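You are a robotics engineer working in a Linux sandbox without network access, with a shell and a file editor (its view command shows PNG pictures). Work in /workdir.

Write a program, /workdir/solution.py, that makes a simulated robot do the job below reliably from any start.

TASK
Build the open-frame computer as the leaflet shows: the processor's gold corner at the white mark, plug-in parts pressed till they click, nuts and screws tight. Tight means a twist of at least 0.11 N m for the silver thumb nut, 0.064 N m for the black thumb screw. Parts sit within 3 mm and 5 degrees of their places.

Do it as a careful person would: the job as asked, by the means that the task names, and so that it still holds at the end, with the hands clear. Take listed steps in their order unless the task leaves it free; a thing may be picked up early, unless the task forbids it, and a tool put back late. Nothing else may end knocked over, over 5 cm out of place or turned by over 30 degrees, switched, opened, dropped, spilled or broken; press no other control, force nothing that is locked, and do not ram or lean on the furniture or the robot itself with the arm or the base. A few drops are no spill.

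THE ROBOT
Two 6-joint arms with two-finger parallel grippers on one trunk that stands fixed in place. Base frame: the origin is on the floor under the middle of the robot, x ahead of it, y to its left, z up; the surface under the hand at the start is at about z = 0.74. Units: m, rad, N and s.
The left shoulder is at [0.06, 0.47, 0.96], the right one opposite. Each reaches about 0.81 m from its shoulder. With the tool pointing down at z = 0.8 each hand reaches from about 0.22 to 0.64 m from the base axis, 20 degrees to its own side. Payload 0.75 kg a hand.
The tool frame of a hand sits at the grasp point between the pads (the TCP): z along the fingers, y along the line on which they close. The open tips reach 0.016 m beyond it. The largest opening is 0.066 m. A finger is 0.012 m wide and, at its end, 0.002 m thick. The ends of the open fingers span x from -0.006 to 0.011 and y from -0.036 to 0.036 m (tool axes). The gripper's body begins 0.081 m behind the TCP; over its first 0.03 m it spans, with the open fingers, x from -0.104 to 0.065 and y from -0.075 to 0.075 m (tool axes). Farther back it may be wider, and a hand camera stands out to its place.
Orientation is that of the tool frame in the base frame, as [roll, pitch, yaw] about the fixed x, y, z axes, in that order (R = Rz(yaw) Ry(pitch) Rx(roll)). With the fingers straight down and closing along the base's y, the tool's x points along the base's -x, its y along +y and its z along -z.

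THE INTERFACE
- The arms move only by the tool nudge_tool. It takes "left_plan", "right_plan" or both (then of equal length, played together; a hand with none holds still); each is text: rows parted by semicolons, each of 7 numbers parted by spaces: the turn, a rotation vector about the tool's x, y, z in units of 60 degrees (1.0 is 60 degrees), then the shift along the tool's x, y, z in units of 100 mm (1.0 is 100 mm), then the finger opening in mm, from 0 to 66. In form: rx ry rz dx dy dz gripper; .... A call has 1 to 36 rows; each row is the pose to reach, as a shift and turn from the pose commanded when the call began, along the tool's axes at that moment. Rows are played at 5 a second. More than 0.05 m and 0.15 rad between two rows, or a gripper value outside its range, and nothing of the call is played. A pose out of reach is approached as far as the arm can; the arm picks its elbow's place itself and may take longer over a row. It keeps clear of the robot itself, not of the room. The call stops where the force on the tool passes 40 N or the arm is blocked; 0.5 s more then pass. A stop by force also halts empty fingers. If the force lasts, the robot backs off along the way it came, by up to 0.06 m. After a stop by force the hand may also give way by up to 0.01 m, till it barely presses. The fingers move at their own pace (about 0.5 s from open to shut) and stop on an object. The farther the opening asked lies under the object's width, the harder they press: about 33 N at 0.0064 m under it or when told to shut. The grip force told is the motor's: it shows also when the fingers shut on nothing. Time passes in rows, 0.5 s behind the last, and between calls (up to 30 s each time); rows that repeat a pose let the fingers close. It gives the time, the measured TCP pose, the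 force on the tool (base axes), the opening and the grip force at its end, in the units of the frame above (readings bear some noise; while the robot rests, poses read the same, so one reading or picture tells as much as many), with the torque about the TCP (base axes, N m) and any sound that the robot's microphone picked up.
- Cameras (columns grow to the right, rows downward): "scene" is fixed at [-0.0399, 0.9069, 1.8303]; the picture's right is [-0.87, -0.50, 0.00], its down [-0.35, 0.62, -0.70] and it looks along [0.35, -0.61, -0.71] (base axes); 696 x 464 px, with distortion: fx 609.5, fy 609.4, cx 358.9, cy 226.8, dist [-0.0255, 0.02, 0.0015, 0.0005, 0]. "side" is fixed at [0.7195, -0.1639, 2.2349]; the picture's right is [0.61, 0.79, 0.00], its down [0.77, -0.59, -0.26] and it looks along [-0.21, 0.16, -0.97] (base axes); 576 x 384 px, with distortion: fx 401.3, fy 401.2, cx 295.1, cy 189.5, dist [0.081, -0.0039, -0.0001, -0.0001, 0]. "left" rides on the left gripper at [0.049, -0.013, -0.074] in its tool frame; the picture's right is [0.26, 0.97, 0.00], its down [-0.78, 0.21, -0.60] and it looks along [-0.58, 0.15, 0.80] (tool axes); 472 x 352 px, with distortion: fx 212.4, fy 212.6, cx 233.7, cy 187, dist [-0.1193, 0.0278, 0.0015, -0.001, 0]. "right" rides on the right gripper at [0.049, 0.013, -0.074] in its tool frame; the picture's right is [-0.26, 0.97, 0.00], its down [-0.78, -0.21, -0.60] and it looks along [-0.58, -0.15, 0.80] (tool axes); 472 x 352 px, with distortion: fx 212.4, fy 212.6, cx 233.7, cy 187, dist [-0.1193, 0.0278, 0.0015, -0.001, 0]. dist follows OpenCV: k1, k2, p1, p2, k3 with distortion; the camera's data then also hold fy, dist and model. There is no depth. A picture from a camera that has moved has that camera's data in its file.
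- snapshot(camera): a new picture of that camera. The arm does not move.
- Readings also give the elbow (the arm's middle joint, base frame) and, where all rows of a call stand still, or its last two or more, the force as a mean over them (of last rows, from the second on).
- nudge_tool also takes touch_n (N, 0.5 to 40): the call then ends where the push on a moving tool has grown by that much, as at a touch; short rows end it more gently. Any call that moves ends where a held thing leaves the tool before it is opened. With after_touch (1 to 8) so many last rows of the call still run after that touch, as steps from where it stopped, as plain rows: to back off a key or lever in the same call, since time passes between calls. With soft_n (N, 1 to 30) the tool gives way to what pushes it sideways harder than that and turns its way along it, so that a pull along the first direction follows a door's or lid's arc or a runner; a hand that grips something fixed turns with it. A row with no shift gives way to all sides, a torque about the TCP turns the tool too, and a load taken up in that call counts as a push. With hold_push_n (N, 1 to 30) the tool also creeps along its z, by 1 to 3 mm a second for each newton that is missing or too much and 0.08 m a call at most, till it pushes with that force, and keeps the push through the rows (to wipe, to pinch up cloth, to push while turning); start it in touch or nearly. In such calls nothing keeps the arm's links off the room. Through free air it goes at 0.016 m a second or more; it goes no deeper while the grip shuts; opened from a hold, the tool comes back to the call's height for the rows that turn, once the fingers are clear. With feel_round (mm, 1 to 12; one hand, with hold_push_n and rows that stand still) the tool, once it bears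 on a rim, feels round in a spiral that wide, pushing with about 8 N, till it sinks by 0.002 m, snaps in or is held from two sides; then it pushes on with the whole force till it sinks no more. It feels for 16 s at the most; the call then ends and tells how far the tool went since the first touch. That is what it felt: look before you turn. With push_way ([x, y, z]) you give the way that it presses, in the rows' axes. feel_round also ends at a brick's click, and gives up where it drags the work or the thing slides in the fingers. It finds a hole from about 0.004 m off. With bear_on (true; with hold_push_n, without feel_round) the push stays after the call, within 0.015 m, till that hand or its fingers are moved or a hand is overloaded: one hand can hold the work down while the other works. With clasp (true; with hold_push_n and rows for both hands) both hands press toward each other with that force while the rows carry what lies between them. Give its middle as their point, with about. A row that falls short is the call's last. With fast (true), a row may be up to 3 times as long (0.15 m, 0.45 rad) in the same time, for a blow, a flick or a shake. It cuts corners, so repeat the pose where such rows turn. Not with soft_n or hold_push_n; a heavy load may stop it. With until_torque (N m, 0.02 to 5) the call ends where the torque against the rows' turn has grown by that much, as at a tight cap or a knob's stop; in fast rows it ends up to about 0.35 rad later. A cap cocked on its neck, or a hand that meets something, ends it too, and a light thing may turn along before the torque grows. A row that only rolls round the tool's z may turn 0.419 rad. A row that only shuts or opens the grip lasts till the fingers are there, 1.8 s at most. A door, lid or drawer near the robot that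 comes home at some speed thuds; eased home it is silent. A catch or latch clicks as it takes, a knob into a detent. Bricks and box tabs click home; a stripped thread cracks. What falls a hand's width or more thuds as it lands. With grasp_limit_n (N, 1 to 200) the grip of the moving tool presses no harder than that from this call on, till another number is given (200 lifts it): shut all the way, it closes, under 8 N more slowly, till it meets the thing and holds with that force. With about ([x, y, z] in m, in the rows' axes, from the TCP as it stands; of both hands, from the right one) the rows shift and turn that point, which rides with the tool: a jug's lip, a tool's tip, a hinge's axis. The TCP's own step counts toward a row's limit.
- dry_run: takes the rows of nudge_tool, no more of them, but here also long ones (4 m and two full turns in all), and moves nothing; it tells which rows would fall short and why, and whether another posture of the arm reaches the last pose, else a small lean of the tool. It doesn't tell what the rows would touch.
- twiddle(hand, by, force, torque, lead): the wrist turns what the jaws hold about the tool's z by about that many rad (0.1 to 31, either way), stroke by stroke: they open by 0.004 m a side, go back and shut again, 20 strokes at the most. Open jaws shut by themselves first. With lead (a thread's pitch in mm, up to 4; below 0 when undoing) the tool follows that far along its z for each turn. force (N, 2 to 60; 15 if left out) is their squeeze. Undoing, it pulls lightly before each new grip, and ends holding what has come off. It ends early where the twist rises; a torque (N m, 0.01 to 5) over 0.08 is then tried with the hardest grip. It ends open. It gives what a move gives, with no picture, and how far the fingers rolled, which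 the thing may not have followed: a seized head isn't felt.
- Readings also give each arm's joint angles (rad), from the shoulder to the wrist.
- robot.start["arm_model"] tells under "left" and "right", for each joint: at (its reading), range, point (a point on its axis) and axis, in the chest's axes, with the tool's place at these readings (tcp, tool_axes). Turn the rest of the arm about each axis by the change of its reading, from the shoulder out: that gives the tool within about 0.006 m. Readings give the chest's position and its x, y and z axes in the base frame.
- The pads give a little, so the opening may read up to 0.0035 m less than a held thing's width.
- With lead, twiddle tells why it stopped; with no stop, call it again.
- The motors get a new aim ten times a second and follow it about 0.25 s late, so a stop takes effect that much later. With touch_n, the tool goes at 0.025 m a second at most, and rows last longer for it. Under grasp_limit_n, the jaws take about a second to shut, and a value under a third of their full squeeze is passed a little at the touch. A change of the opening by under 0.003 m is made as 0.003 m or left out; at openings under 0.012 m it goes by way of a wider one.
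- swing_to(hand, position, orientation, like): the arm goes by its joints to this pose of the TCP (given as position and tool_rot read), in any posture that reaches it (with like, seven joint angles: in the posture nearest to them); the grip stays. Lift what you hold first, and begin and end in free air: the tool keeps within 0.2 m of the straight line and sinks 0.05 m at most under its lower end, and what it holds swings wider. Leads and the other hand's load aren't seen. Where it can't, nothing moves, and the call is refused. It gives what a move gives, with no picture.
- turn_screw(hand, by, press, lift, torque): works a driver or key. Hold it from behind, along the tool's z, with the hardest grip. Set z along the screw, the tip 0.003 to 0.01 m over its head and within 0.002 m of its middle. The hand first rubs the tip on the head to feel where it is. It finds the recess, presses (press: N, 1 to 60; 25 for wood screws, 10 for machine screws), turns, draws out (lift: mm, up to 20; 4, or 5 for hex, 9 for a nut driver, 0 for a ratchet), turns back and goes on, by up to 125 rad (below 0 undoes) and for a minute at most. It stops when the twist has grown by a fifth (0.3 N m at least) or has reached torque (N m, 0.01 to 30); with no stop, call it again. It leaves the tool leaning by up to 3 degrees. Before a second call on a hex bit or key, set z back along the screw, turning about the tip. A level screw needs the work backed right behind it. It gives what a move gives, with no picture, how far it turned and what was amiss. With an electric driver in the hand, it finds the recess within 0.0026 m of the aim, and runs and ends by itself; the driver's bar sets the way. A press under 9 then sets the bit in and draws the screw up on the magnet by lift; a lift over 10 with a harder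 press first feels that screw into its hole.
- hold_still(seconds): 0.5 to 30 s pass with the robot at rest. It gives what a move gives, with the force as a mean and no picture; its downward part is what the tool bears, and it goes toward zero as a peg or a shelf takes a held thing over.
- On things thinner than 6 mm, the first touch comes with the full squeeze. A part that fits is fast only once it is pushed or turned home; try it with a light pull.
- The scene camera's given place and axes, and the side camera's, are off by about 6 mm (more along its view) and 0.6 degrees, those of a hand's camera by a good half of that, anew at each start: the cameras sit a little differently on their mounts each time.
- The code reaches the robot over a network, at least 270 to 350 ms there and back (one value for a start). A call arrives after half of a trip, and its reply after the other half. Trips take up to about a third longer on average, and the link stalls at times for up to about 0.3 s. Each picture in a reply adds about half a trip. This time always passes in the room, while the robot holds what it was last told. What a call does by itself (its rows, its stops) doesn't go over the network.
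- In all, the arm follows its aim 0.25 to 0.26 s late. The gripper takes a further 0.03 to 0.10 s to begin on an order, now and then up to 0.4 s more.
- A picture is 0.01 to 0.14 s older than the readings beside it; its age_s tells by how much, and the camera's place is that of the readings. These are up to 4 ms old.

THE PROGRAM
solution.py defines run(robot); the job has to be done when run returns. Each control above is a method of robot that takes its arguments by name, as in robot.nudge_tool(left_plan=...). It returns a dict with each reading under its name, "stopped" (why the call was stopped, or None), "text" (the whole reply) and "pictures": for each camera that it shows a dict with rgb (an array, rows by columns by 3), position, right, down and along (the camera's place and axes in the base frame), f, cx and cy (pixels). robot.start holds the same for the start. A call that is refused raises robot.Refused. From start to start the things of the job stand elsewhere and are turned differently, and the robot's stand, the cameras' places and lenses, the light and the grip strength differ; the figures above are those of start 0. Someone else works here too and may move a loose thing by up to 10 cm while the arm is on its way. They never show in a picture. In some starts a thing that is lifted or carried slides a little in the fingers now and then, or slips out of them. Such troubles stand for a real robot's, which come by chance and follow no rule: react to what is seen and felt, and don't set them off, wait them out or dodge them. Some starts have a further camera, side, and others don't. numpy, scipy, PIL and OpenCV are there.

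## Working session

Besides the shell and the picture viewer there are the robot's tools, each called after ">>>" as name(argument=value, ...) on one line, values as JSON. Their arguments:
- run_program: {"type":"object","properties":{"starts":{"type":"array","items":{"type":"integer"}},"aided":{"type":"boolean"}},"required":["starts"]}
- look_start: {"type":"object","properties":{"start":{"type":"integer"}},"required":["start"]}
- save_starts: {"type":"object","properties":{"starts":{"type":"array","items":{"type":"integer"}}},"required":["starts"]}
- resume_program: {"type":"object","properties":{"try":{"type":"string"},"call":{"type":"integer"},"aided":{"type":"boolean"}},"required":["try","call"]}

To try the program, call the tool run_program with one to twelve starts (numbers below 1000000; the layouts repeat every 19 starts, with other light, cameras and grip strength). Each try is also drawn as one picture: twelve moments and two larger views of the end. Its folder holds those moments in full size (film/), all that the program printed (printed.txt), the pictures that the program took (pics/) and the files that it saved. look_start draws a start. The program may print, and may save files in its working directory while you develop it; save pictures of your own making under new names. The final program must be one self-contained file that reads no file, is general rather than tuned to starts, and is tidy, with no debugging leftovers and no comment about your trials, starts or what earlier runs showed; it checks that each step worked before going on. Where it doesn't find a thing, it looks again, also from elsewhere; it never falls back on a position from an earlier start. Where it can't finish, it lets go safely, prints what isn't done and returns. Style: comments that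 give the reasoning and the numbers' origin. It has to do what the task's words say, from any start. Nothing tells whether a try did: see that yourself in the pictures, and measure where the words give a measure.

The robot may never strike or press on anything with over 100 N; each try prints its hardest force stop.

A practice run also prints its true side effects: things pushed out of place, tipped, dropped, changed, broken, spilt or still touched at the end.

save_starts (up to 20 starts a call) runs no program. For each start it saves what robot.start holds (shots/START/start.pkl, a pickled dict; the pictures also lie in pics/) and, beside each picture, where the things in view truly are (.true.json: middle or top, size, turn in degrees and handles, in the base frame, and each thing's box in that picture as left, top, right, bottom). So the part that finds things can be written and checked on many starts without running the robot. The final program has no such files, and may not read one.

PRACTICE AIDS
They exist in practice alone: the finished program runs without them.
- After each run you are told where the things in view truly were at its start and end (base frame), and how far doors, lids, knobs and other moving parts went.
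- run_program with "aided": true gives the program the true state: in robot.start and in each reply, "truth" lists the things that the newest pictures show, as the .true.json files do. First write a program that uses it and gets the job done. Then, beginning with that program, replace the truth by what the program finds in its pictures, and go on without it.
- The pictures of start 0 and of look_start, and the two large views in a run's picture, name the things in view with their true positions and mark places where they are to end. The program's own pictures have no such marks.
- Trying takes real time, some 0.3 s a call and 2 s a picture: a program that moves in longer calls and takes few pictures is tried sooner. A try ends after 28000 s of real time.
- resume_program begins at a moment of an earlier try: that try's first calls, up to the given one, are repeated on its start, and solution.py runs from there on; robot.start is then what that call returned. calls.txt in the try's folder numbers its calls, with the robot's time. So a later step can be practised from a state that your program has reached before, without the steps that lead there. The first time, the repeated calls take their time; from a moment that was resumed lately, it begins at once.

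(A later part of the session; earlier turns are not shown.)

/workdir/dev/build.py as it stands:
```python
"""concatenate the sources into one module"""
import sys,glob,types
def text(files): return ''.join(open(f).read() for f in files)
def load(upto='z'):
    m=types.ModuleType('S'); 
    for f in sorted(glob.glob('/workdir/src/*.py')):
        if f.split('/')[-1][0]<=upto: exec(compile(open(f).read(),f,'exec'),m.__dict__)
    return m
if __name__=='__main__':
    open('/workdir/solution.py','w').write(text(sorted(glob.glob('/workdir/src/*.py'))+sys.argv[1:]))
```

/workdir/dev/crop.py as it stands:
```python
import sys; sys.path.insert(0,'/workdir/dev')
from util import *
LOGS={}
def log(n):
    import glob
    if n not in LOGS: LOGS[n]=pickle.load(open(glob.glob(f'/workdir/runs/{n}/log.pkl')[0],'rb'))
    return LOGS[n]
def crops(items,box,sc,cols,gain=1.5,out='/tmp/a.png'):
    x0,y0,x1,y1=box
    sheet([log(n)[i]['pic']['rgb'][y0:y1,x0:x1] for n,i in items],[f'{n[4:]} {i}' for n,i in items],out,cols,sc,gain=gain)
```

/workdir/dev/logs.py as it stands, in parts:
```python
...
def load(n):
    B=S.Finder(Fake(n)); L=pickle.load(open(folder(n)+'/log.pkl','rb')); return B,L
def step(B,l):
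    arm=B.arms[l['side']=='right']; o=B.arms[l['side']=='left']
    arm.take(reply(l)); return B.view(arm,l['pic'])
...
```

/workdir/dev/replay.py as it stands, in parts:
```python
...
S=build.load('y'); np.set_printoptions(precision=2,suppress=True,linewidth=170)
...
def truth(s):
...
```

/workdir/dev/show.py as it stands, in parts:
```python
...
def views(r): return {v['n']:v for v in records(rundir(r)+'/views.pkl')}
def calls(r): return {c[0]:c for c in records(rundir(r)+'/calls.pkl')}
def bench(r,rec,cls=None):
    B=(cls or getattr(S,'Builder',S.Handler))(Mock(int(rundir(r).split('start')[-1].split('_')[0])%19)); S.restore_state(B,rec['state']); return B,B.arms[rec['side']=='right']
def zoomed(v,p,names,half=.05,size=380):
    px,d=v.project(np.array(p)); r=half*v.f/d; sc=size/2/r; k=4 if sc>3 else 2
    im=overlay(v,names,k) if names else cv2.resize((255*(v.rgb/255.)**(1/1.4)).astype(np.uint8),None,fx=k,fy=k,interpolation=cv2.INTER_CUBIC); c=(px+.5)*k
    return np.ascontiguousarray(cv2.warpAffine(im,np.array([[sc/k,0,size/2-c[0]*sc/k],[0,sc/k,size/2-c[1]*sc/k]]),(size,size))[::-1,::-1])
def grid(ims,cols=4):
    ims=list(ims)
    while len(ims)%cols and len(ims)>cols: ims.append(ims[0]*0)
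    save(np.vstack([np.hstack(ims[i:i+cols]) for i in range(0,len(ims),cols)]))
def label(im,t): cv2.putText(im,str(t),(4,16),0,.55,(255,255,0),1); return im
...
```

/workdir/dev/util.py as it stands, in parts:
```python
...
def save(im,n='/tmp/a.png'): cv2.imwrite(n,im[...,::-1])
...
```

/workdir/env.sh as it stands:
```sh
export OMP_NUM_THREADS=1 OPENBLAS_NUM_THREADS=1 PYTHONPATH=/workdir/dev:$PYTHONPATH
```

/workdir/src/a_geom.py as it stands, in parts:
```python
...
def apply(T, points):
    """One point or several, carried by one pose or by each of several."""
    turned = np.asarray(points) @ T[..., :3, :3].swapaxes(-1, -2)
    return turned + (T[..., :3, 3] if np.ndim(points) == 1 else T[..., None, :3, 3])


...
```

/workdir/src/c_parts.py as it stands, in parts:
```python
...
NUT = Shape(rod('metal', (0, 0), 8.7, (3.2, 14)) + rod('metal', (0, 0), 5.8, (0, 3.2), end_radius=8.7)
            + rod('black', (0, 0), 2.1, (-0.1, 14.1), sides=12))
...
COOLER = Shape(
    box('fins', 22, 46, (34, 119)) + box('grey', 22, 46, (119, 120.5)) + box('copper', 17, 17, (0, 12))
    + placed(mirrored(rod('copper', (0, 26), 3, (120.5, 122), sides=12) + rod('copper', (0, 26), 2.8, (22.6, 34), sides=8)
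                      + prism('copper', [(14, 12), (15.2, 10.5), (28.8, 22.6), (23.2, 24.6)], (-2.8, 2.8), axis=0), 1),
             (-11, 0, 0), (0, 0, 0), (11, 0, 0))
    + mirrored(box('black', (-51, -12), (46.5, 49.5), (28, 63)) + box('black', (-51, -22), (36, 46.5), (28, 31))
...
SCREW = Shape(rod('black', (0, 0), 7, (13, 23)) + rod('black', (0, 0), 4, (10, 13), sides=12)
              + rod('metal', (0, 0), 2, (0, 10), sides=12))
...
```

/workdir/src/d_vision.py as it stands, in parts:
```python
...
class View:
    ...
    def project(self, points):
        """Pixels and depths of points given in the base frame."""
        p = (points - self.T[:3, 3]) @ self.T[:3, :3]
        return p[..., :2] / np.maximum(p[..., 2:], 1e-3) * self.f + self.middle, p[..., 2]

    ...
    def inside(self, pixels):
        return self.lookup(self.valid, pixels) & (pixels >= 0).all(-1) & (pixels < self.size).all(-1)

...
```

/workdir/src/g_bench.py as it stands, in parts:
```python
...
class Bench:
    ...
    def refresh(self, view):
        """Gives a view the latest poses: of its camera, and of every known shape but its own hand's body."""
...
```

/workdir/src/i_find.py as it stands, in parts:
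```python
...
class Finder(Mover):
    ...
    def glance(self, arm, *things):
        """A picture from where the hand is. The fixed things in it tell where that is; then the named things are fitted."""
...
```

View /tmp/a.png

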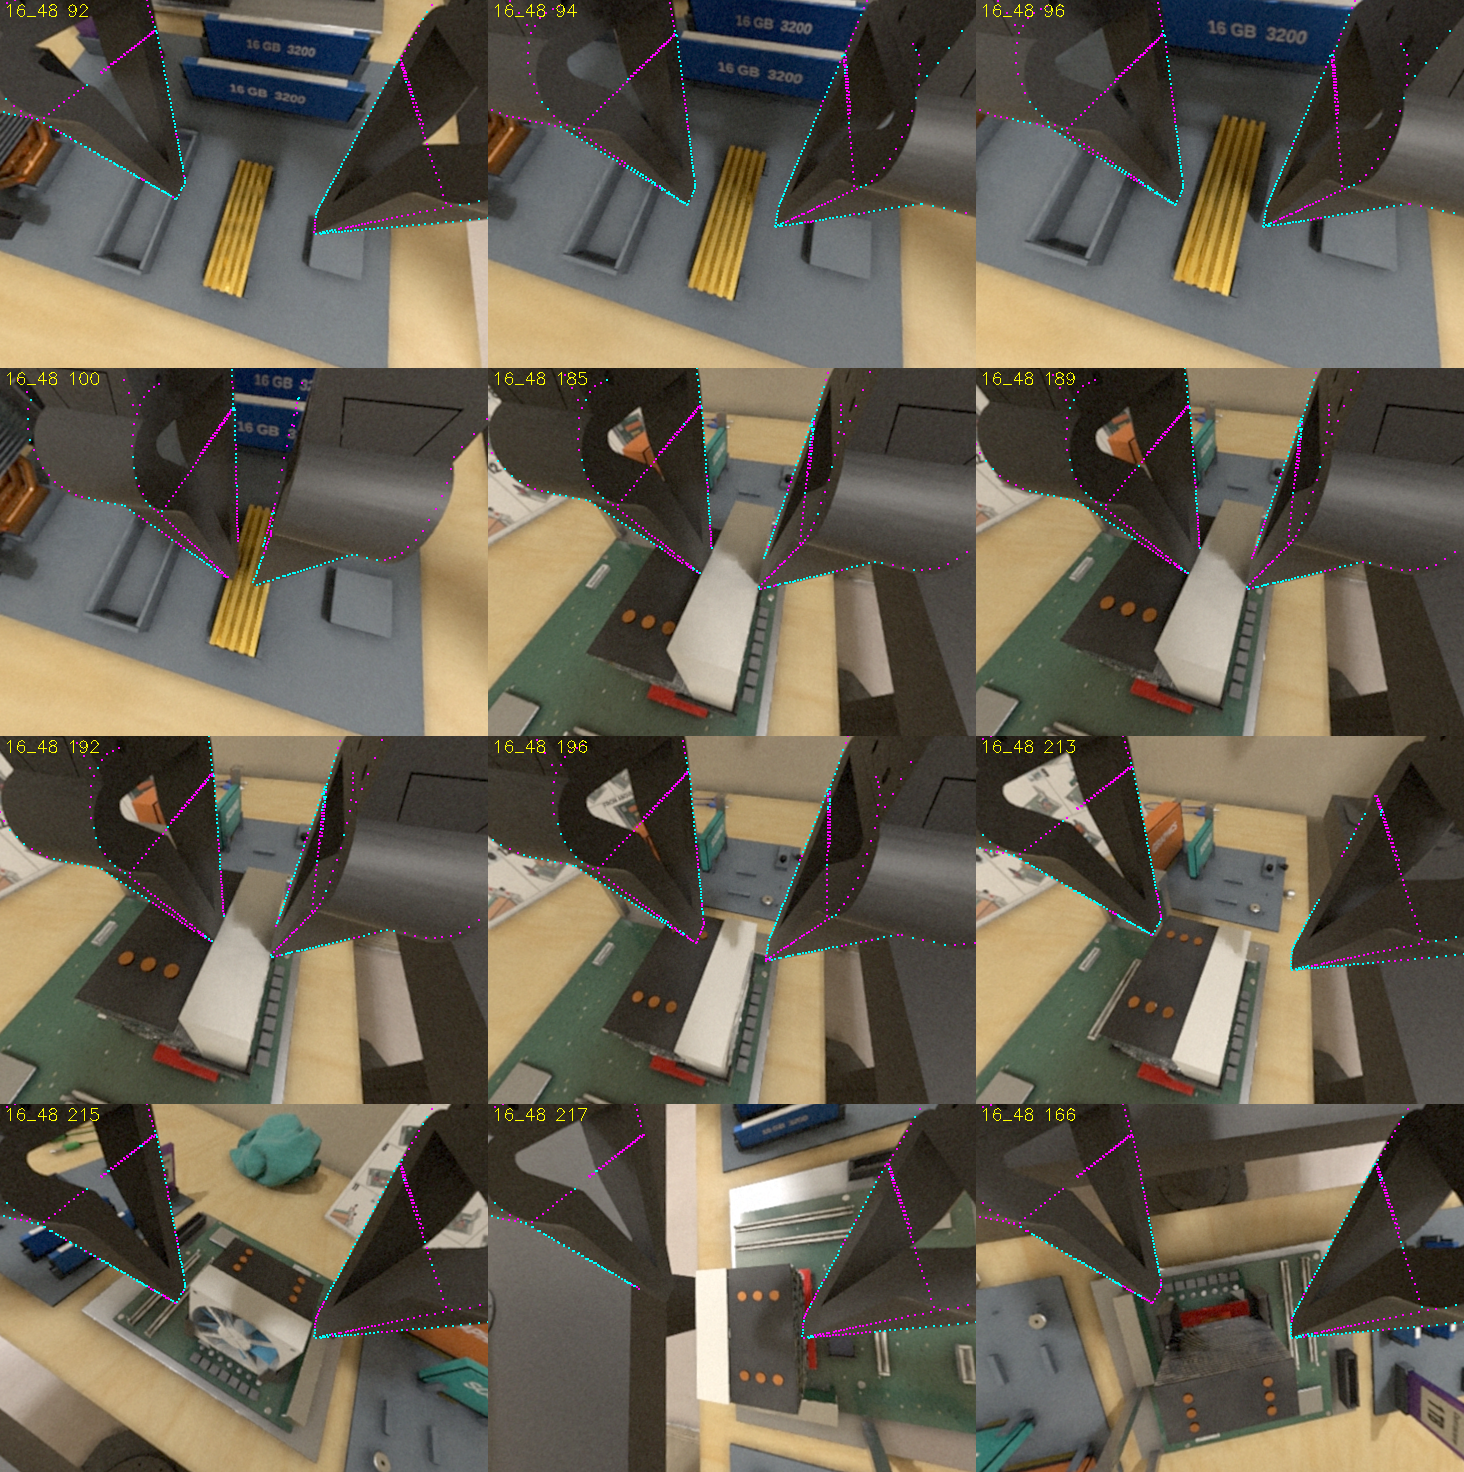

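```bash
cd /workdir; . ./env.sh; cat dev/logs.py dev/mock.py dev/replay.py | cut -c1-260; ls runs | tr '\n' ' '; python3 - <<'E'
import json,glob
for s in range(19):
    T={}
    for f in glob.glob(f'/workdir/shots/{s}/pics/*.true.json'):
        for t in json.load(open(f))['things']: T[(t['name'],tuple(t['centre']))]=t
    o=[]
    for (n,c),t in sorted(T.items()):
        if any(k in n for k in ('cooler','graphics','fan')): o.append(f"{n.split()[-1][:4] if 'gr' not in n else 'gpu'} {c[0]:.2f},{c[1]:.2f},{(c[2]-.74)*1e3:.0f} t{t['tilt']}")
    sm=[f"{'N' if 'nut' in n else 'S'}{c[0]:.2f},{c[1]:.2f},{(c[2]-.74)*1e3:.0f}t{t['tilt']}" for (n,c),t in sorted(T.items()) if 'thumb' in n]
    print(s,' | '.join(o),'  ',' '.join(sm))
E
```

```text
from replay import *
def folder(n): return glob.glob(f'/workdir/runs/011_start{n}')[0] if n==3 or n>=10 else f'/workdir/runs/010_start{n}'
def load(n):
    B=S.Finder(Fake(n)); L=pickle.load(open(folder(n)+'/log.pkl','rb')); return B,L
def step(B,l):
    arm=B.arms[l['side']=='right']; o=B.arms[l['side']=='left']
    arm.take(reply(l)); return B.view(arm,l['pic'])
def err(A,B_,shape=None):
    c=np.zeros(3) if shape is None else shape.centre
    return np.r_[(S.apply(A,c)-S.apply(B_,c))*1e3,np.degrees(S.norm(S.turn_of(A[:3,:3]@B_[:3,:3].T)))]
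def state(n,f="st"):
    B,L=load(n); V={l['side'][0]+l['tag']:step(B,l) for l in L}
    st,fd=pickle.load(open(f"/tmp/{f}{n}.pkl",'rb')); B.belief.restore(st)
    for k in fd: B.things[k].found=True
    return B,V
def zoom(v,p,names,half=.09,size=300):
    px,d=v.project(np.array(p)); r=half*v.f/d; sc=size/2/r
    im=overlay(v,names,3); c=(px+.5)*3
    M=np.array([[sc/3,0,size/2-c[0]*sc/3],[0,sc/3,size/2-c[1]*sc/3]])
    return cv2.warpAffine(im,M,(size,size),flags=cv2.INTER_AREA)[::-1,::-1]
from replay import *
class Mock:
    """ideal kinematic robot"""
    def __init__(s,n):
        s.start=pickle.load(open(f'/workdir/shots/{n}/start.pkl','rb')); s.o=dict(s.start); s.rows=0; s.calls=0; s.pics=0
        s.cmd={k:S.pose(S.Rotation.from_euler('xyz',s.o[k+'_tool_rot']).as_matrix(),s.o[k+'_position']) for k in('left','right')}
    def nudge_tool(s,**kw):
        for k in('left','right'):
            if k+'_plan' in kw:
                R=np.array([[float(x) for x in r.split()] for r in kw[k+'_plan'].split(';')]); T=S.pose(S.turn(R[:,:3]*np.pi/3),R[:,3:6]/10)
                A=np.concatenate([[np.eye(4)],T]); D=S.inv(A[:-1])@A[1:]
                a,b=np.linalg.norm(D[:,:3,3],axis=1).max(),np.linalg.norm(S.turn_of(D[:,:3,:3]),axis=1).max()
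                assert kw.get('fast') or (a<.05 and b<.15),(a,b)
                s.cmd[k]=s.cmd[k]@T[-1]; s.o=dict(s.o); s.o[k+'_position']=s.cmd[k][:3,3]; s.o[k+'_tool_rot']=S.Rotation.from_matrix(s.cmd[k][:3,:3]).as_euler('xyz'); s.o[k+'_width']=R[-1,6]/1000
                s.rows+=len(R); s.calls+=1; s.o['t']+=len(R)*.2+.85
        return s.o
    def snapshot(s,camera): s.pics+=1; return s.start
import sys,time,pickle,glob,json; sys.path.insert(0,'/workdir/dev')
import build,numpy as np,cv2
from crop import log,save,sheet
S=build.load('y'); np.set_printoptions(precision=2,suppress=True,linewidth=170)
NAMES={'open computer frame':'frame','memory holder':'left tray','card holder':'right tray','red socket frame':'socket frame','silver thumb nut':'nut','gold heat shield':'heat shield','memory module':'memory','tower cooler':'cooler','cooler fan':'fan','black t
def truth(s):
    th={}
    for f in sorted(glob.glob(f'/workdir/shots/{s%19}/pics/*.true.json')):
        for t in json.load(open(f))['things']: th[(t['name'],tuple(t['centre']))]=t
    out={}
    for (n,c),t in sorted(th.items()):
        k=NAMES.get(n,n); sh=S.PARTS[k].shape; R=S.rz(t['yaw']+90)@S.ry(-t['tilt'])
        if k in('nut','screw','memory'): k+=' 2' if k+' 1' in out else ' 1'
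        out[k]=S.pose(R,np.array(c)-R@sh.centre)
        if 'tray' in k or k=='frame': out[k][2,3]=.74
    return out
class Fake:
    def __init__(s,n): s.start=pickle.load(open(f'/workdir/shots/{n}/start.pkl','rb'))
def reply(l):
    return {l['side']+'_tool_rot':S.Rotation.from_matrix(l['T'][:3,:3]).as_euler('xyz'),l['side']+'_position':l['T'][:3,3],l['side']+'_width':l['w']}
def overlay(v,names=None,sc=2,gam=1.4):
    im=(255*(v.rgb/255.)**(1/gam)).astype(np.uint8); im=cv2.resize(im,None,fx=sc,fy=sc,interpolation=cv2.INTER_CUBIC)
    for n in names or [n for n in v.scene if n not in('table','stand','other hand')]:
        e=S.Edges(v,n,v.scene[n][1],.5,3000)
        if e.count==0: continue
        t,su=e.targets(np.zeros(e.count),1.)
        for p,ok in zip(e.pixels,su/e.weight):
            x,y=((p+.5)*sc-.5).round().astype(int); im[y:y+2,x:x+2]=(0,255,255) if ok>.25 else (255,0,255)
    return im
002_start10 003_start10 004_start10 005_start13 005_start4 005_start9 006_start13 007_start10 007_start13 008_start10 009_start10 010_start0 010_start1 010_start2 010_start3 010_start4 010_start5 010_start6 010_start7 010_start8 010_start9 011_start10 011_start11 011_start12 011_start13 011_start14 011_start15 011_start16 011_start17 011_start18 011_start3 012_start0 012_start1 012_start14 012_start2 013_start0 013_start1 014_start10 014_start29 015_start1 015_start10 016_start10 016_start29 016_start48 0 fan 0.41,0.38,52 t0 | gpu 0.61,-0.26,22 t86 | cool 0.71,0.34,36 t119    S0.26,-0.36,13t90 S0.31,-0.41,13t90 N0.29,-0.18,9t48 N0.30,-0.23,13t0
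1 fan 0.42,0.28,52 t0 | gpu 0.51,-0.29,38 t55 | cool 0.60,0.29,36 t119    S0.27,-0.48,13t90 S0.30,-0.43,19t0 N0.27,-0.36,13t0 N0.32,-0.31,13t0
2 fan 0.59,0.30,46 t0 | gpu 0.57,-0.35,24 t90 | cool 0.51,0.32,67 t0    S0.26,-0.41,7t90 S0.27,-0.37,13t90 N0.29,-0.24,13t0 N0.29,-0.32,13t0
3 fan 0.42,0.42,52 t0 | gpu 0.59,-0.28,23 t93 | cool 0.56,0.47,38 t106    S0.30,-0.33,19t0 S0.31,-0.25,13t90 N0.27,-0.16,13t0 N0.30,-0.21,13t0
4 fan 0.42,0.37,52 t0 | gpu 0.59,-0.29,23 t92 | cool 0.55,0.40,41 t114    S0.22,-0.32,7t90 S0.25,-0.40,7t90 N0.25,-0.29,8t14 N0.27,-0.21,13t0
5 fan 0.40,0.27,52 t0 | gpu 0.66,-0.46,18 t90 | cool 0.54,0.32,41 t125    S0.25,-0.43,7t90 S0.28,-0.48,13t90 N0.28,-0.28,9t90 N0.31,-0.37,13t0
6 fan 0.60,0.38,46 t0 | gpu 0.56,-0.29,25 t91 | cool 0.51,0.37,67 t0    S0.27,-0.34,13t90 S0.30,-0.30,13t90 N0.27,-0.19,13t0 N0.31,-0.27,13t0
7 fan 0.40,0.37,52 t0 | gpu 0.56,-0.23,49 t23 | cool 0.58,0.41,40 t117    S0.26,-0.40,13t90 S0.27,-0.31,13t90 N0.25,-0.27,9t90 N0.29,-0.21,13t0
8 fan 0.60,0.36,46 t0 | gpu 0.59,-0.32,22 t86 | cool 0.51,0.37,67 t0    S0.26,-0.34,13t90 S0.26,-0.41,13t90 N0.25,-0.24,9t90 N0.28,-0.29,13t0
9 fan 0.42,0.38,52 t0 | gpu 0.57,-0.27,24 t91 | cool 0.60,0.35,40 t118    S0.27,-0.33,13t90 S0.33,-0.40,13t90 N0.24,-0.20,9t90 N0.29,-0.28,13t0
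10 fan 0.60,0.42,46 t0 | gpu 0.52,-0.30,60 t0 | cool 0.51,0.37,67 t0    S0.27,-0.36,13t90 S0.30,-0.33,19t0 N0.25,-0.28,9t90 N0.31,-0.21,13t0
11 fan 0.40,0.38,52 t0 | gpu 0.52,-0.30,60 t0 | cool 0.58,0.36,38 t106    S0.23,-0.32,7t90 S0.26,-0.39,13t90 N0.27,-0.24,13t0 N0.30,-0.28,13t0
12 fan 0.41,0.38,52 t0 | gpu 0.56,-0.24,46 t46 | cool 0.58,0.39,40 t117    S0.27,-0.36,13t90 S0.30,-0.33,19t0 N0.27,-0.27,13t0 N0.30,-0.23,13t0
13 fan 0.41,0.39,52 t0 | gpu 0.59,-0.26,22 t94 | cool 0.59,0.40,36 t119    S0.26,-0.30,13t90 S0.34,-0.40,13t90 N0.25,-0.26,7t0 N0.29,-0.21,13t0
14 fan 0.42,0.43,52 t0 | gpu 0.58,-0.25,41 t85 | cool 0.55,0.45,40 t116    S0.28,-0.32,13t90 S0.30,-0.28,19t0 N0.26,-0.24,13t0 N0.28,-0.19,13t0
15 fan 0.47,0.42,52 t0 | gpu 0.60,-0.25,25 t90 | cool 0.64,0.47,40 t119    S0.30,-0.25,7t90 S0.37,-0.36,13t90 N0.30,-0.13,7t0 N0.34,-0.21,13t0
16 fan 0.42,0.37,52 t0 | gpu 0.57,-0.30,24 t92 | cool 0.60,0.35,38 t106    S0.29,-0.41,13t90 S0.30,-0.30,13t90 N0.28,-0.22,13t0 N0.29,-0.27,13t0
17 fan 0.37,0.44,52 t0 | gpu 0.47,-0.25,60 t0 | cool 0.53,0.43,41 t107    S0.23,-0.29,13t90 S0.23,-0.36,13t90 N0.20,-0.24,8t18 N0.26,-0.20,13t0
18 fan 0.37,0.42,52 t0 | gpu 0.47,-0.25,60 t0 | cool 0.54,0.45,41 t112    S0.22,-0.30,13t90 S0.22,-0.26,13t90 N0.24,-0.12,9t90 N0.24,-0.18,13t0
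```

```bash
cd /workdir; . ./env.sh; ls /tmp/*.pkl | head -50 | tr '\n' ' '; cat > /tmp/v1.py <<'E'
from logs import *
ims=[]
for n in [0,1,3,4,5,7,9,11,12,13,14,15,16,17,18]:
    B,L=load(n); c=truth(n)['cooler']; c=S.apply(c,S.COOLER.centre)
    best=None
    for l in L:
        v=step(B,l); px,d=v.project(c)
        if l['side']=='left' and v.inside(px) and d>.05 and px[1]<v.size[1]*.55:
            if best is None or d<best[0]: best=(d,v)
    v=best[1]; px,d=v.project(c); r=.11*v.f/d; size=290; sc=size/2/r
    im=(255*(v.rgb/255.)**(1/1.4)).astype(np.uint8)
    im=np.ascontiguousarray(cv2.warpAffine(im,np.array([[sc,0,size/2-px[0]*sc],[0,sc,size/2-px[1]*sc]]),(size,size),flags=cv2.INTER_CUBIC)[::-1,::-1]); cv2.putText(im,str(n),(4,16),0,.55,(255,255,0),1); ims.append(im)
save(np.vstack([np.hstack(ims[i:i+5]) for i in range(0,15,5)]))
E
python3 /tmp/v1.py
```

```text
/tmp/M.pkl /tmp/cooler.pkl /tmp/ct.pkl /tmp/fit_004_start10.pkl /tmp/fit_005_start13.pkl /tmp/fit_005_start4.pkl /tmp/fit_005_start9.pkl /tmp/fr.pkl /tmp/log.pkl /tmp/lt.pkl /tmp/rt.pkl /tmp/st0.pkl /tmp/st1.pkl /tmp/st10.pkl /tmp/st11.pkl /tmp/st12.pkl /tmp/st13.pkl /tmp/st14.pkl /tmp/st15.pkl /tmp/st16.pkl /tmp/st17.pkl /tmp/st18.pkl /tmp/st2.pkl /tmp/st3.pkl /tmp/st4.pkl /tmp/st5.pkl /tmp/st6.pkl /tmp/st7.pkl /tmp/st8.pkl /tmp/st9.pkl /tmp/su0.pkl /tmp/su1.pkl /tmp/su10.pkl /tmp/su11.pkl /tmp/su12.pkl /tmp/su13.pkl /tmp/su14.pkl /tmp/su15.pkl /tmp/su16.pkl /tmp/su17.pkl /tmp/su18.pkl /tmp/su2.pkl /tmp/su3.pkl /tmp/su4.pkl /tmp/su5.pkl /tmp/su6.pkl /tmp/su7.pkl /tmp/su8.pkl /tmp/su9.pkl 
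```

View /tmp/a.png

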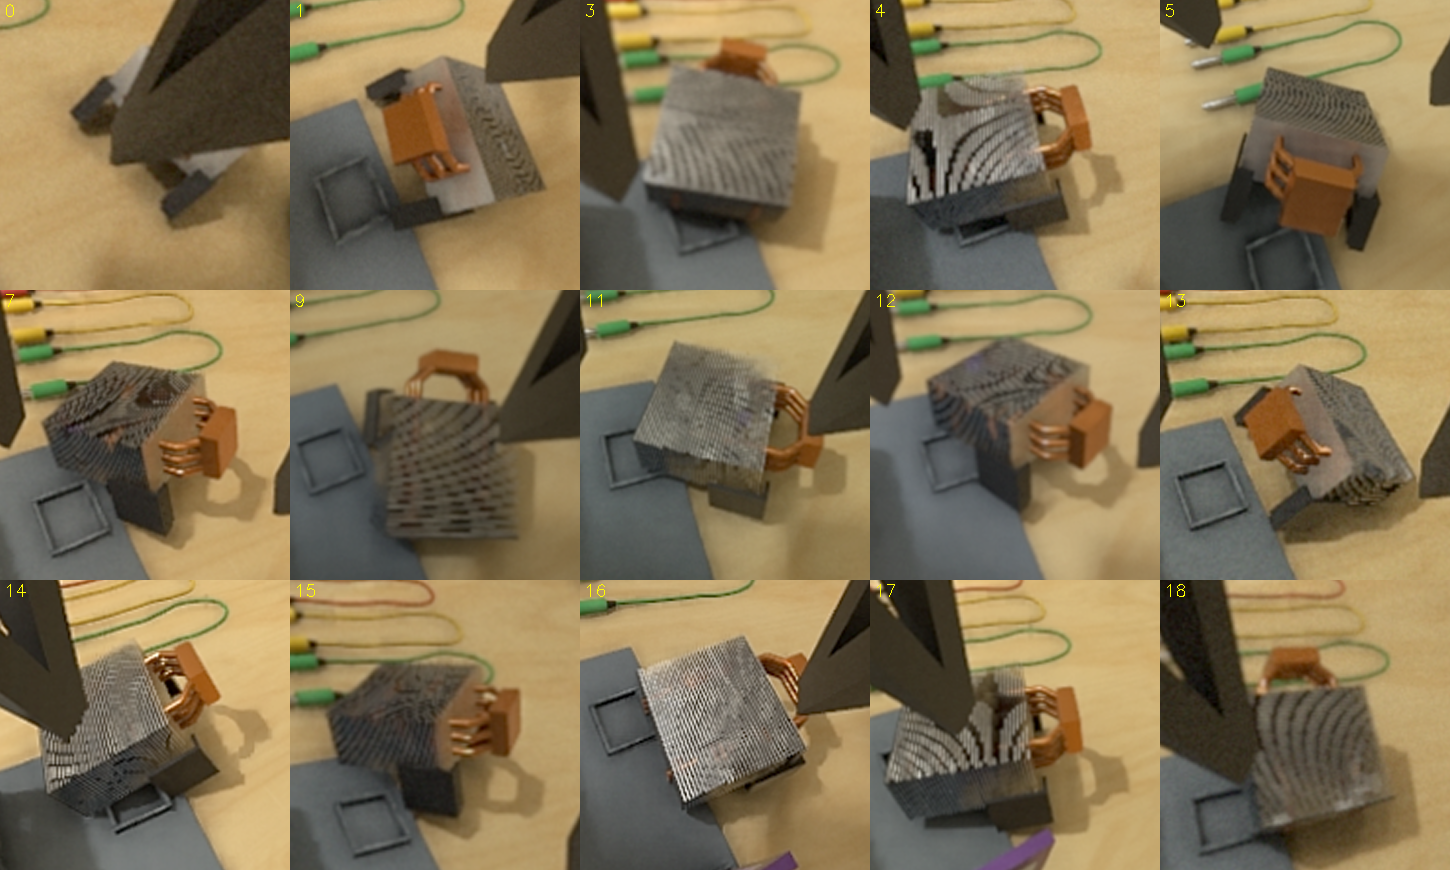

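```bash
cd /workdir; . ./env.sh; grep -n "small\|before\|Trouble" runs/016_start10/log.txt | cut -c1-200; cat > /tmp/v2.py <<'E'
from show import *
ims=[]
for r,lo,hi in (('16_10',95,125),('16_29',155,166)):
    V=views(r); C=calls(r)
    for n in V:
        if not lo<=n<=hi: continue
        B,arm=bench(r,V[n]); B.robot.snapshot=lambda camera:{'pictures':{camera:V[n]['pic']}}
        v=B.refresh(B.glance(arm))
        for t in C[n][3].get('truth') or []:
            if 'thumb' in t['name']:
                px,d=v.project(np.array(t['centre']))
                if v.inside(px) and d<.17: ims.append(label(zoomed(v,t['centre'],[],.022,240),f"{n} {t['name'][-3:]} {t['tilt']} {d:.2f}"))
print(len(ims)); grid(ims[:24],6)
E
cd dev; python3 /tmp/v2.py
```

```text
13:29 134 before 0.618
40:62 204 before 0.436
68:98 278 small [0.048 0.04 0.033 0.022 0.009 0.001] [0.302 -0.217 0.752] [0.999 -0.022 0.028] [0.309 -0.215 0.753] 0
79:103 290 small [0.295 0.254 0.252 0.217 0.207 0.19] [0.248 -0.276 0.743] [0.16 0.032 0.987] [0.25 -0.281 0.749] 90
81:105 295 before 0.135
90:    raise Trouble(f'the {thing.kind} is not where it was')
91:<run_path>.Trouble: the nut is not where it was
95:109 305 before 0.436
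141:157 424 before 0.415
31
```

View /tmp/a.png

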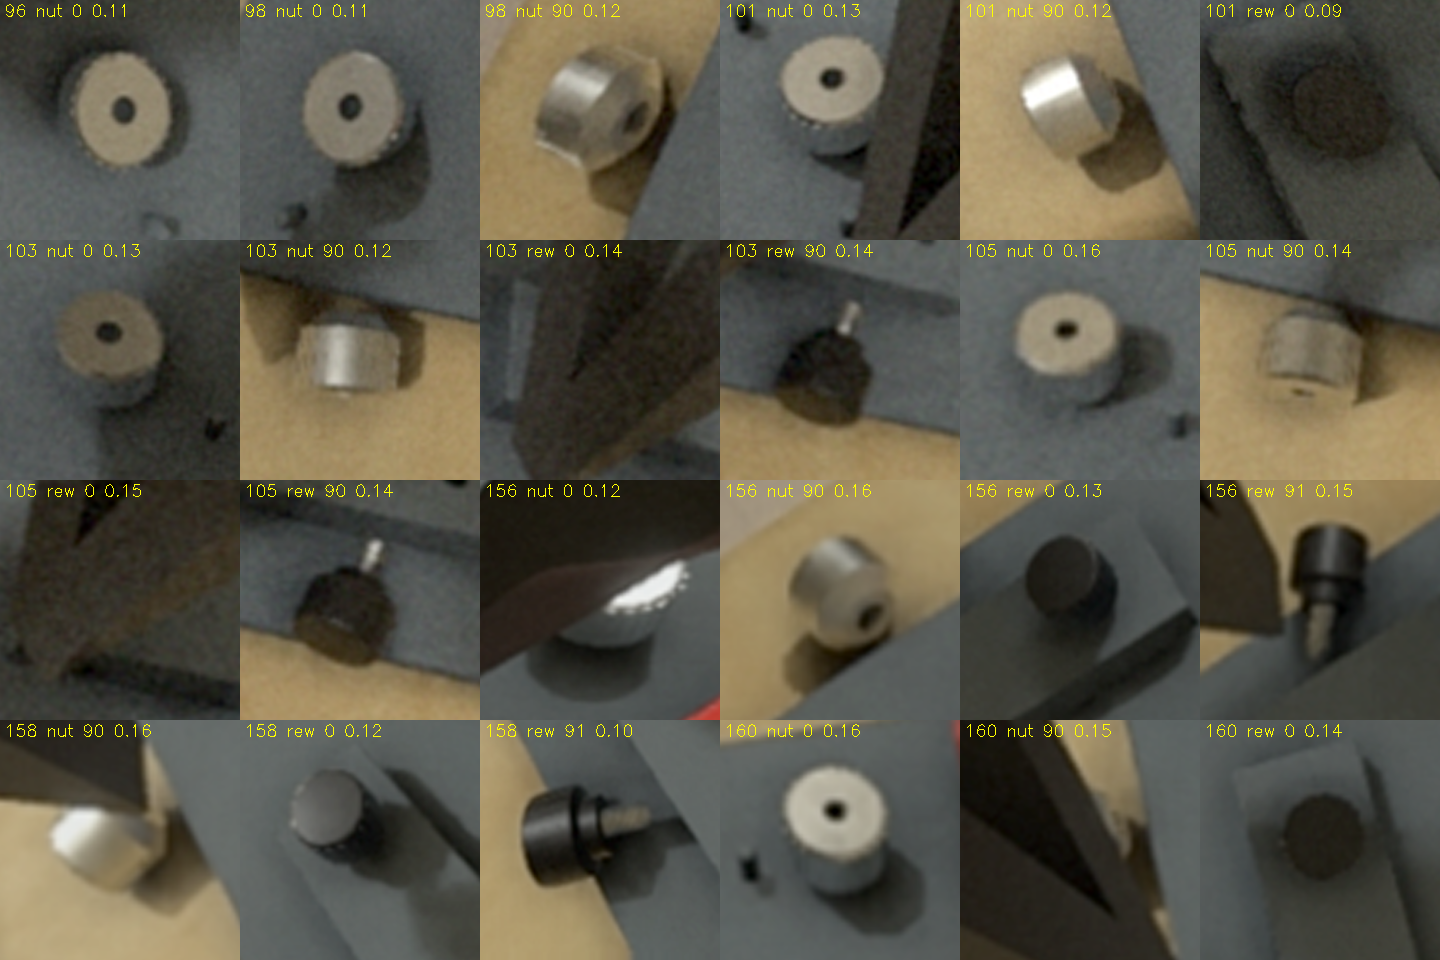

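```bash
cd /workdir; . ./env.sh; cat > /tmp/v3.py <<'E'
from logs import *
for n in (0,4,12):
    B,L=load(n); T=truth(n); c=S.apply(T['nut 1'],S.NUT.centre); c2=S.apply(T['screw 1'],S.SCREW.centre)
    for l in L:
        if l['side']=='right':
            v=step(B,l); print(n,l['tag'],v.T[:3,3],v.T[:3,2],[(bool(v.inside(v.project(x)[0])),round(float(v.project(x)[1]),2)) for x in (c,c2)])
import json
print(json.load(open(glob.glob('/workdir/shots/4/pics/*side*.true.json')[0]))['things'][-4:] if glob.glob('/workdir/shots/4/pics/*side*.true.json') else '')
E
cd dev; python3 /tmp/v3.py | cut -c1-1200; cat ../env.sh; cat build.py; cat fitm.py tie.py | cut -c1-220
```

```text
0 start [ 0.27 -0.13  1.08] [ 0.57 -0.16 -0.81] [(True, 0.28), (True, 0.29)]
0 frame [ 0.29 -0.1   1.08] [ 0.51 -0.02 -0.86] [(True, 0.28), (True, 0.27)]
0 tray [ 0.32 -0.23  1.08] [ 0.4  -0.39 -0.83] [(False, 0.24), (True, 0.3)]
0 far [ 0.45 -0.27  1.03] [ 0.43 -0.52 -0.74] [(False, 0.09), (False, 0.17)]
0 near [ 0.3  -0.25  1.03] [ 0.13 -0.35 -0.93] [(True, 0.24), (True, 0.3)]
0 near2 [ 0.28 -0.17  1.01] [ 0.23 -0.57 -0.79] [(True, 0.21), (True, 0.3)]
4 start [ 0.3  -0.22  1.14] [ 0.56 -0.16 -0.81] [(True, 0.31), (True, 0.3)]
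4 frame [ 0.31 -0.14  1.07] [ 0.45  0.08 -0.89] [(True, 0.25), (False, 0.23)]
4 tray [ 0.36 -0.27  1.09] [ 0.21 -0.34 -0.92] [(True, 0.3), (True, 0.31)]
4 far [ 0.45 -0.27  1.03] [ 0.43 -0.52 -0.73] [(False, 0.13), (False, 0.14)]
4 near [ 0.3  -0.25  1.03] [ 0.13 -0.35 -0.93] [(True, 0.27), (True, 0.28)]
4 near2 [ 0.28 -0.18  1.01] [ 0.23 -0.57 -0.79] [(True, 0.26), (True, 0.28)]
12 start [ 0.27 -0.14  1.1 ] [ 0.57 -0.16 -0.81] [(True, 0.3), (True, 0.31)]
12 frame [ 0.29 -0.1   1.07] [ 0.51 -0.02 -0.86] [(True, 0.27), (True, 0.27)]
12 tray [ 0.32 -0.23  1.08] [ 0.4  -0.4  -0.83] [(True, 0.27), (True, 0.3)]
12 far [ 0.45 -0.27  1.03] [ 0.43 -0.53 -0.73] [(False, 0.13), (False, 0.17)]
12 near [ 0.3  -0.25  1.04] [ 0.13 -0.35 -0.93] [(True, 0.27), (True, 0.3)]
12 near2 [ 0.28 -0.17  1.01] [ 0.22 -0.57 -0.79] [(True, 0.26), (True, 0.31)]
[{'name': 'black thumb screw', 'centre': [0.248, -0.4, 0.747], 'size': [0.014, 0.014, 0.023], 'yaw': 149.0, 'tilt': 90, 'foot_top_z': [0.737, 0.757]}, {'name': 'purple system disk', 'centre': [0.512, 0.245, 0.796], 'size': [0.007, 0.07, 0.1], 'yaw': -90.0, 'tilt': 0, 'foot_top_z': [0.746, 0.846], 'box': [218, 182, 235, 202]}, {'name': 'open computer frame', 'centre': [0.407, 0.01, 0.801], 'size': [0.325, 0.264, 0.123], 'yaw': -90.0, 'tilt': 0, 'foot_top_z': [0.74, 0.863], 'box': [241, 122, 347, 233]}, {'name': 'card holder', 'centre': [0.412, -0.3, 0.761], 'size': [0.23, 0.3, 0.042], 'yaw': -90.0, 'tilt': 0, 'foot_top_z': [0.74, 0.782], 'box': [310, 93, 402, 182]}]
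export OMP_NUM_THREADS=1 OPENBLAS_NUM_THREADS=1 PYTHONPATH=/workdir/dev:$PYTHONPATH
"""concatenate the sources into one module"""
import sys,glob,types
def text(files): return ''.join(open(f).read() for f in files)
def load(upto='z'):
    m=types.ModuleType('S'); 
    for f in sorted(glob.glob('/workdir/src/*.py')):
        if f.split('/')[-1][0]<=upto: exec(compile(open(f).read(),f,'exec'),m.__dict__)
    return m
if __name__=='__main__':
    open('/workdir/solution.py','w').write(text(sorted(glob.glob('/workdir/src/*.py'))+sys.argv[1:]))
import sys,re,time; sys.path.insert(0,'/workdir/dev')
from crop import log,save,sheet
import build,numpy as np,cv2,pickle
S=build.load('d'); np.set_printoptions(precision=2,suppress=True,linewidth=170)
class PM:
    def __init__(s,name):
        s.name=name; t=open(f'/workdir/dev/m/{name}.txt').read()
        s.parts=re.split(r'~(-?\d+\.?\d*)',t); s.p=np.array([float(x) for x in s.parts[1::2]]); s.p0=s.p.copy(); s.shape=S.Shape(s.solids(s.p))
    def text(s,p,fmt='%r',sd=None):
        o=list(s.parts); o[1::2]=[fmt%float(x)+('?' if sd is not None and sd[i]>.5 else '') for i,x in enumerate(p)]; return ''.join(o)
    def solids(s,p,**kw):
        t=s.text(p); body,_,defs=t.partition('#'); env=dict(S.__dict__); env.update(W=66.); env.update(kw); exec(defs.strip(),env); return eval(body,env)
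    def dverts(s,**kw):
        V=lambda p: np.vstack([a for a,_ in s.solids(p,**kw)])*1e-3
        v0=V(s.p); return np.stack([(V(s.p+np.eye(len(s.p))[i]*.01)-v0)/.01 for i in range(len(s.p))],-1)
    def store(s): open(f'/workdir/dev/m/{s.name}.txt','w').write(s.text(s.p,'~%.1f'))
def overlay(v,names=None,sc=2,gam=1.4,fits=None):
    im=(255*(v.rgb/255.)**(1/gam)).astype(np.uint8); im=cv2.resize(im,None,fx=sc,fy=sc,interpolation=cv2.INTER_CUBIC)
    for n in names or v.scene:
        e=S.Edges(v,n,v.scene[n][1],.5,3000)
        if e.count==0: continue
        t,su=e.targets(np.zeros(e.count),1.)
        for p,ok in zip(e.pixels,su/e.weight):
            x,y=((p+.5)*sc-.5).round().astype(int); im[y:y+2,x:x+2]=(0,255,255) if ok>.25 else (255,0,255)
    return im
def around(v,name,im,sc,size):
    sh,T=v.scene[name]; c=(v.project(S.apply(T,sh.centre))[0]*sc).astype(int); h=size//2
    im=np.pad(im,((size,size),(size,size),(0,0))); c=np.clip(c,0,np.array(im.shape[1::-1])-2*size)+size
    return im[c[1]-h:c[1]+h,c[0]-h:c[0]+h]
def bundle(pm,views,name,rounds=(1,1,.7,.5,.5),sd=2.,cov=None,shape_kw=None,quiet=False):
    cov=S.spread(5,3) if cov is None else cov
    groups={}
    for i,v in enumerate(views): groups.setdefault(getattr(v,'group',i),[]).append(v)
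    for step in rounds:
        n=len(pm.p); H=np.eye(n)/sd**2; g=(pm.p0-pm.p)/sd**2; back=[]; q=[]; dV=pm.dverts(); cache={}
        def shape(v):
            if not shape_kw: return pm.shape
            k=str(shape_kw(v))
            if k not in cache: cache[k]=S.Shape(pm.solids(pm.p,**shape_kw(v)))
            return cache[k]
        for G in groups.values():
            T=G[0].scene[name][1]; T0=getattr(G[0],'T0',T); A=np.linalg.inv(cov); b=-A@S.change(T0,T); B=np.zeros((6,n))
            for v in G:
                sh=shape(v); v.scene[name]=(sh,T); e=S.Edges(v,name,T,step,1500)
                if e.count<8: continue
                t,w=e.targets(np.zeros(e.count),2.2*step); v.q=w.sum()/e.weight.sum(); q.append(v.q); w=w/1.6**2
                en=sh.edge_ends[e.index]; a=sh.edge_share[e.index][:,None,None]
                Js=np.einsum('nd,ndp->np',e.pull@T[:3,:3],dV[en[:,0]]*(1-a)+dV[en[:,1]]*a)
                A=A+(e.J.T*w)@e.J; B+=(e.J.T*w)@Js; b=b+(e.J.T*w)@t; H+=(Js.T*w)@Js; g+=(Js.T*w)@t
            Ai=np.linalg.inv(A); H-=B.T@Ai@B; g-=B.T@Ai@b; back.append((Ai,B,b))
        dp=np.linalg.solve(H,g); pm.p=pm.p+dp; pm.shape=S.Shape(pm.solids(pm.p)); cache={}
        for G,k in zip(groups.values(),back):
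            T=S.changed(G[0].scene[name][1],k[0]@(k[2]-k[1]@dp))
            for v in G: v.scene[name]=(shape(v),T)
        print('s',step,'q %.3f'%np.mean(q),'dp %.2f'%np.abs(dp).max(),end=' | ')
    print()
    if not quiet: print(pm.text(pm.p,'%.1f',np.sqrt(np.diag(np.linalg.inv(H)))))
def XN(side):
    sg=-1 if side=='left' else 1
    return S.pose(S.Rotation.from_matrix(np.c_[[-.2553*sg,.9668,0],[-.776,-.2052*sg,-.5966],[-.577,-.152*sg,.8024]]).as_matrix(),[.0487,.0127*sg,-.0737])
TABLE=S.Shape(S.box('wood',(210,950),(-800,800),(700,740)))
FING=PM('finger'); HS={}
def hand_shape(w):
    w=int(round(w*1000))
    if w not in HS: HS[w]=S.Shape(FING.solids(FING.p,W=w))
    return HS[w]
XC={}
def xcal(n,side):
    if (n,side) not in XC:
        cov=S.lever(-XN(side)[:3,3])@S.spread(3.,.3)@S.lever(-XN(side)[:3,3]).T; R=[]
        for l in [l for l in log(n) if l['side']==side and l['w']>.06][:6]:
            v=S.View(l['pic']); v.T=XN(side); v.scene={'hand':(hand_shape(l['w']),np.eye(4))}
            S.SHINY[0]=False; f=S.Fit(v,'hand',np.eye(4),cov); S.SHINY[0]=True; R.append(S.change(np.eye(4),f.T))
        XC[n,side]=S.inv(S.changed(np.eye(4),np.median(R,0)))@XN(side)
    return XC[n,side]
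def mkview(n,i):
    l=log(n)[i]; v=S.View(l['pic']); v.T=l['T']@xcal(n,l['side']); v.l=l; v.id=(n,i)
    v.scene={'table':(TABLE,np.eye(4)),'hand':(hand_shape(l['w']),l['T'])}
    return v
def wide_fit(v,name,sh,T,cov,tries=6):
    v.scene[name]=(sh,T); best=None; rng=np.random.default_rng(0)
    for k in range(tries):
        T1=T if k==0 else S.changed(T,np.linalg.cholesky(cov)@rng.normal(size=6))
        f=S.Fit(v,name,T1,cov)
        if best is None or f.quality>best.quality: best=f
    v.scene[name]=(sh,best.T); v.T0=T; v.q=best.quality; return best
def camcov(v,T,s=4,a=2.5):
    A=S.lever(T[:3,3]-v.l['T'][:3,3]); return A@S.spread(s,a)@A.T
def truths(n,name):
    out={}
    for l in log(n):
        for t in (l['truth'] if isinstance(l['truth'],list) else (l['truth'] or {}).get('things',[])):
            if t['name']==name: out[tuple(np.round(t['centre'],2))]=t
    return list(out.values())
def crops_of(V,name,sc=3,size=520,cols=4,out='/tmp/a.png'):
    sheet([around(v,name,overlay(v,[name],sc),sc,size) for v in V],['%s %d %.2f'%(v.id[0][9:],v.id[1],getattr(v,'q',0)) for v in V],out,cols,1)
"""refit a part's model and its pose on a base from views in which the base gives the camera's pose"""
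from show import *
import fitm
fitm.S=S
def tied(specs,name,base,local,shape,hide=()):
    out=[]
    for spec in specs.split('+'):
        r,ns=spec.split(':'); V=views(r)
        for n in map(int,ns.split(',')):
            B,arm=bench(r,V[n]); B.robot.snapshot=lambda camera:{'pictures':{camera:V[n]['pic']}}
            th=B.things[name]; 
            if th.arm: th.arm.held=None; th.arm=None
            B.put_on(th,B.things[base],local,S.spread(1,1))
            v=B.glance(arm,*[t for t in B.things.values() if t.arm])
            for k in range(2): B.belief.loosen(arm.rest,S.spread(1,.4)); q=B.track(B.things[base],v).quality
            B.refresh(v); W=S.inv(B.things[base].T)
            v.T=W@v.T; v.scene={k:(s,W@T) for k,(s,T) in v.scene.items() if k!=name and k not in hide}; v.scene['it']=(shape,local); v.T0=local; v.group=r; v.id=(' '*9+r,n); v.bq=q
            out.append(v)
    return out
def report(V):
    for g in sorted({v.group for v in V}):
        v=[v for v in V if v.group==g][0]; T=v.scene['it'][1]; print(g,T[:3,3]*1e3,S.turn_of(T[:3,:3]@v.T0[:3,:3].T)/S.DEG,[round(v.q,2) for v in V if v.group==g])
```

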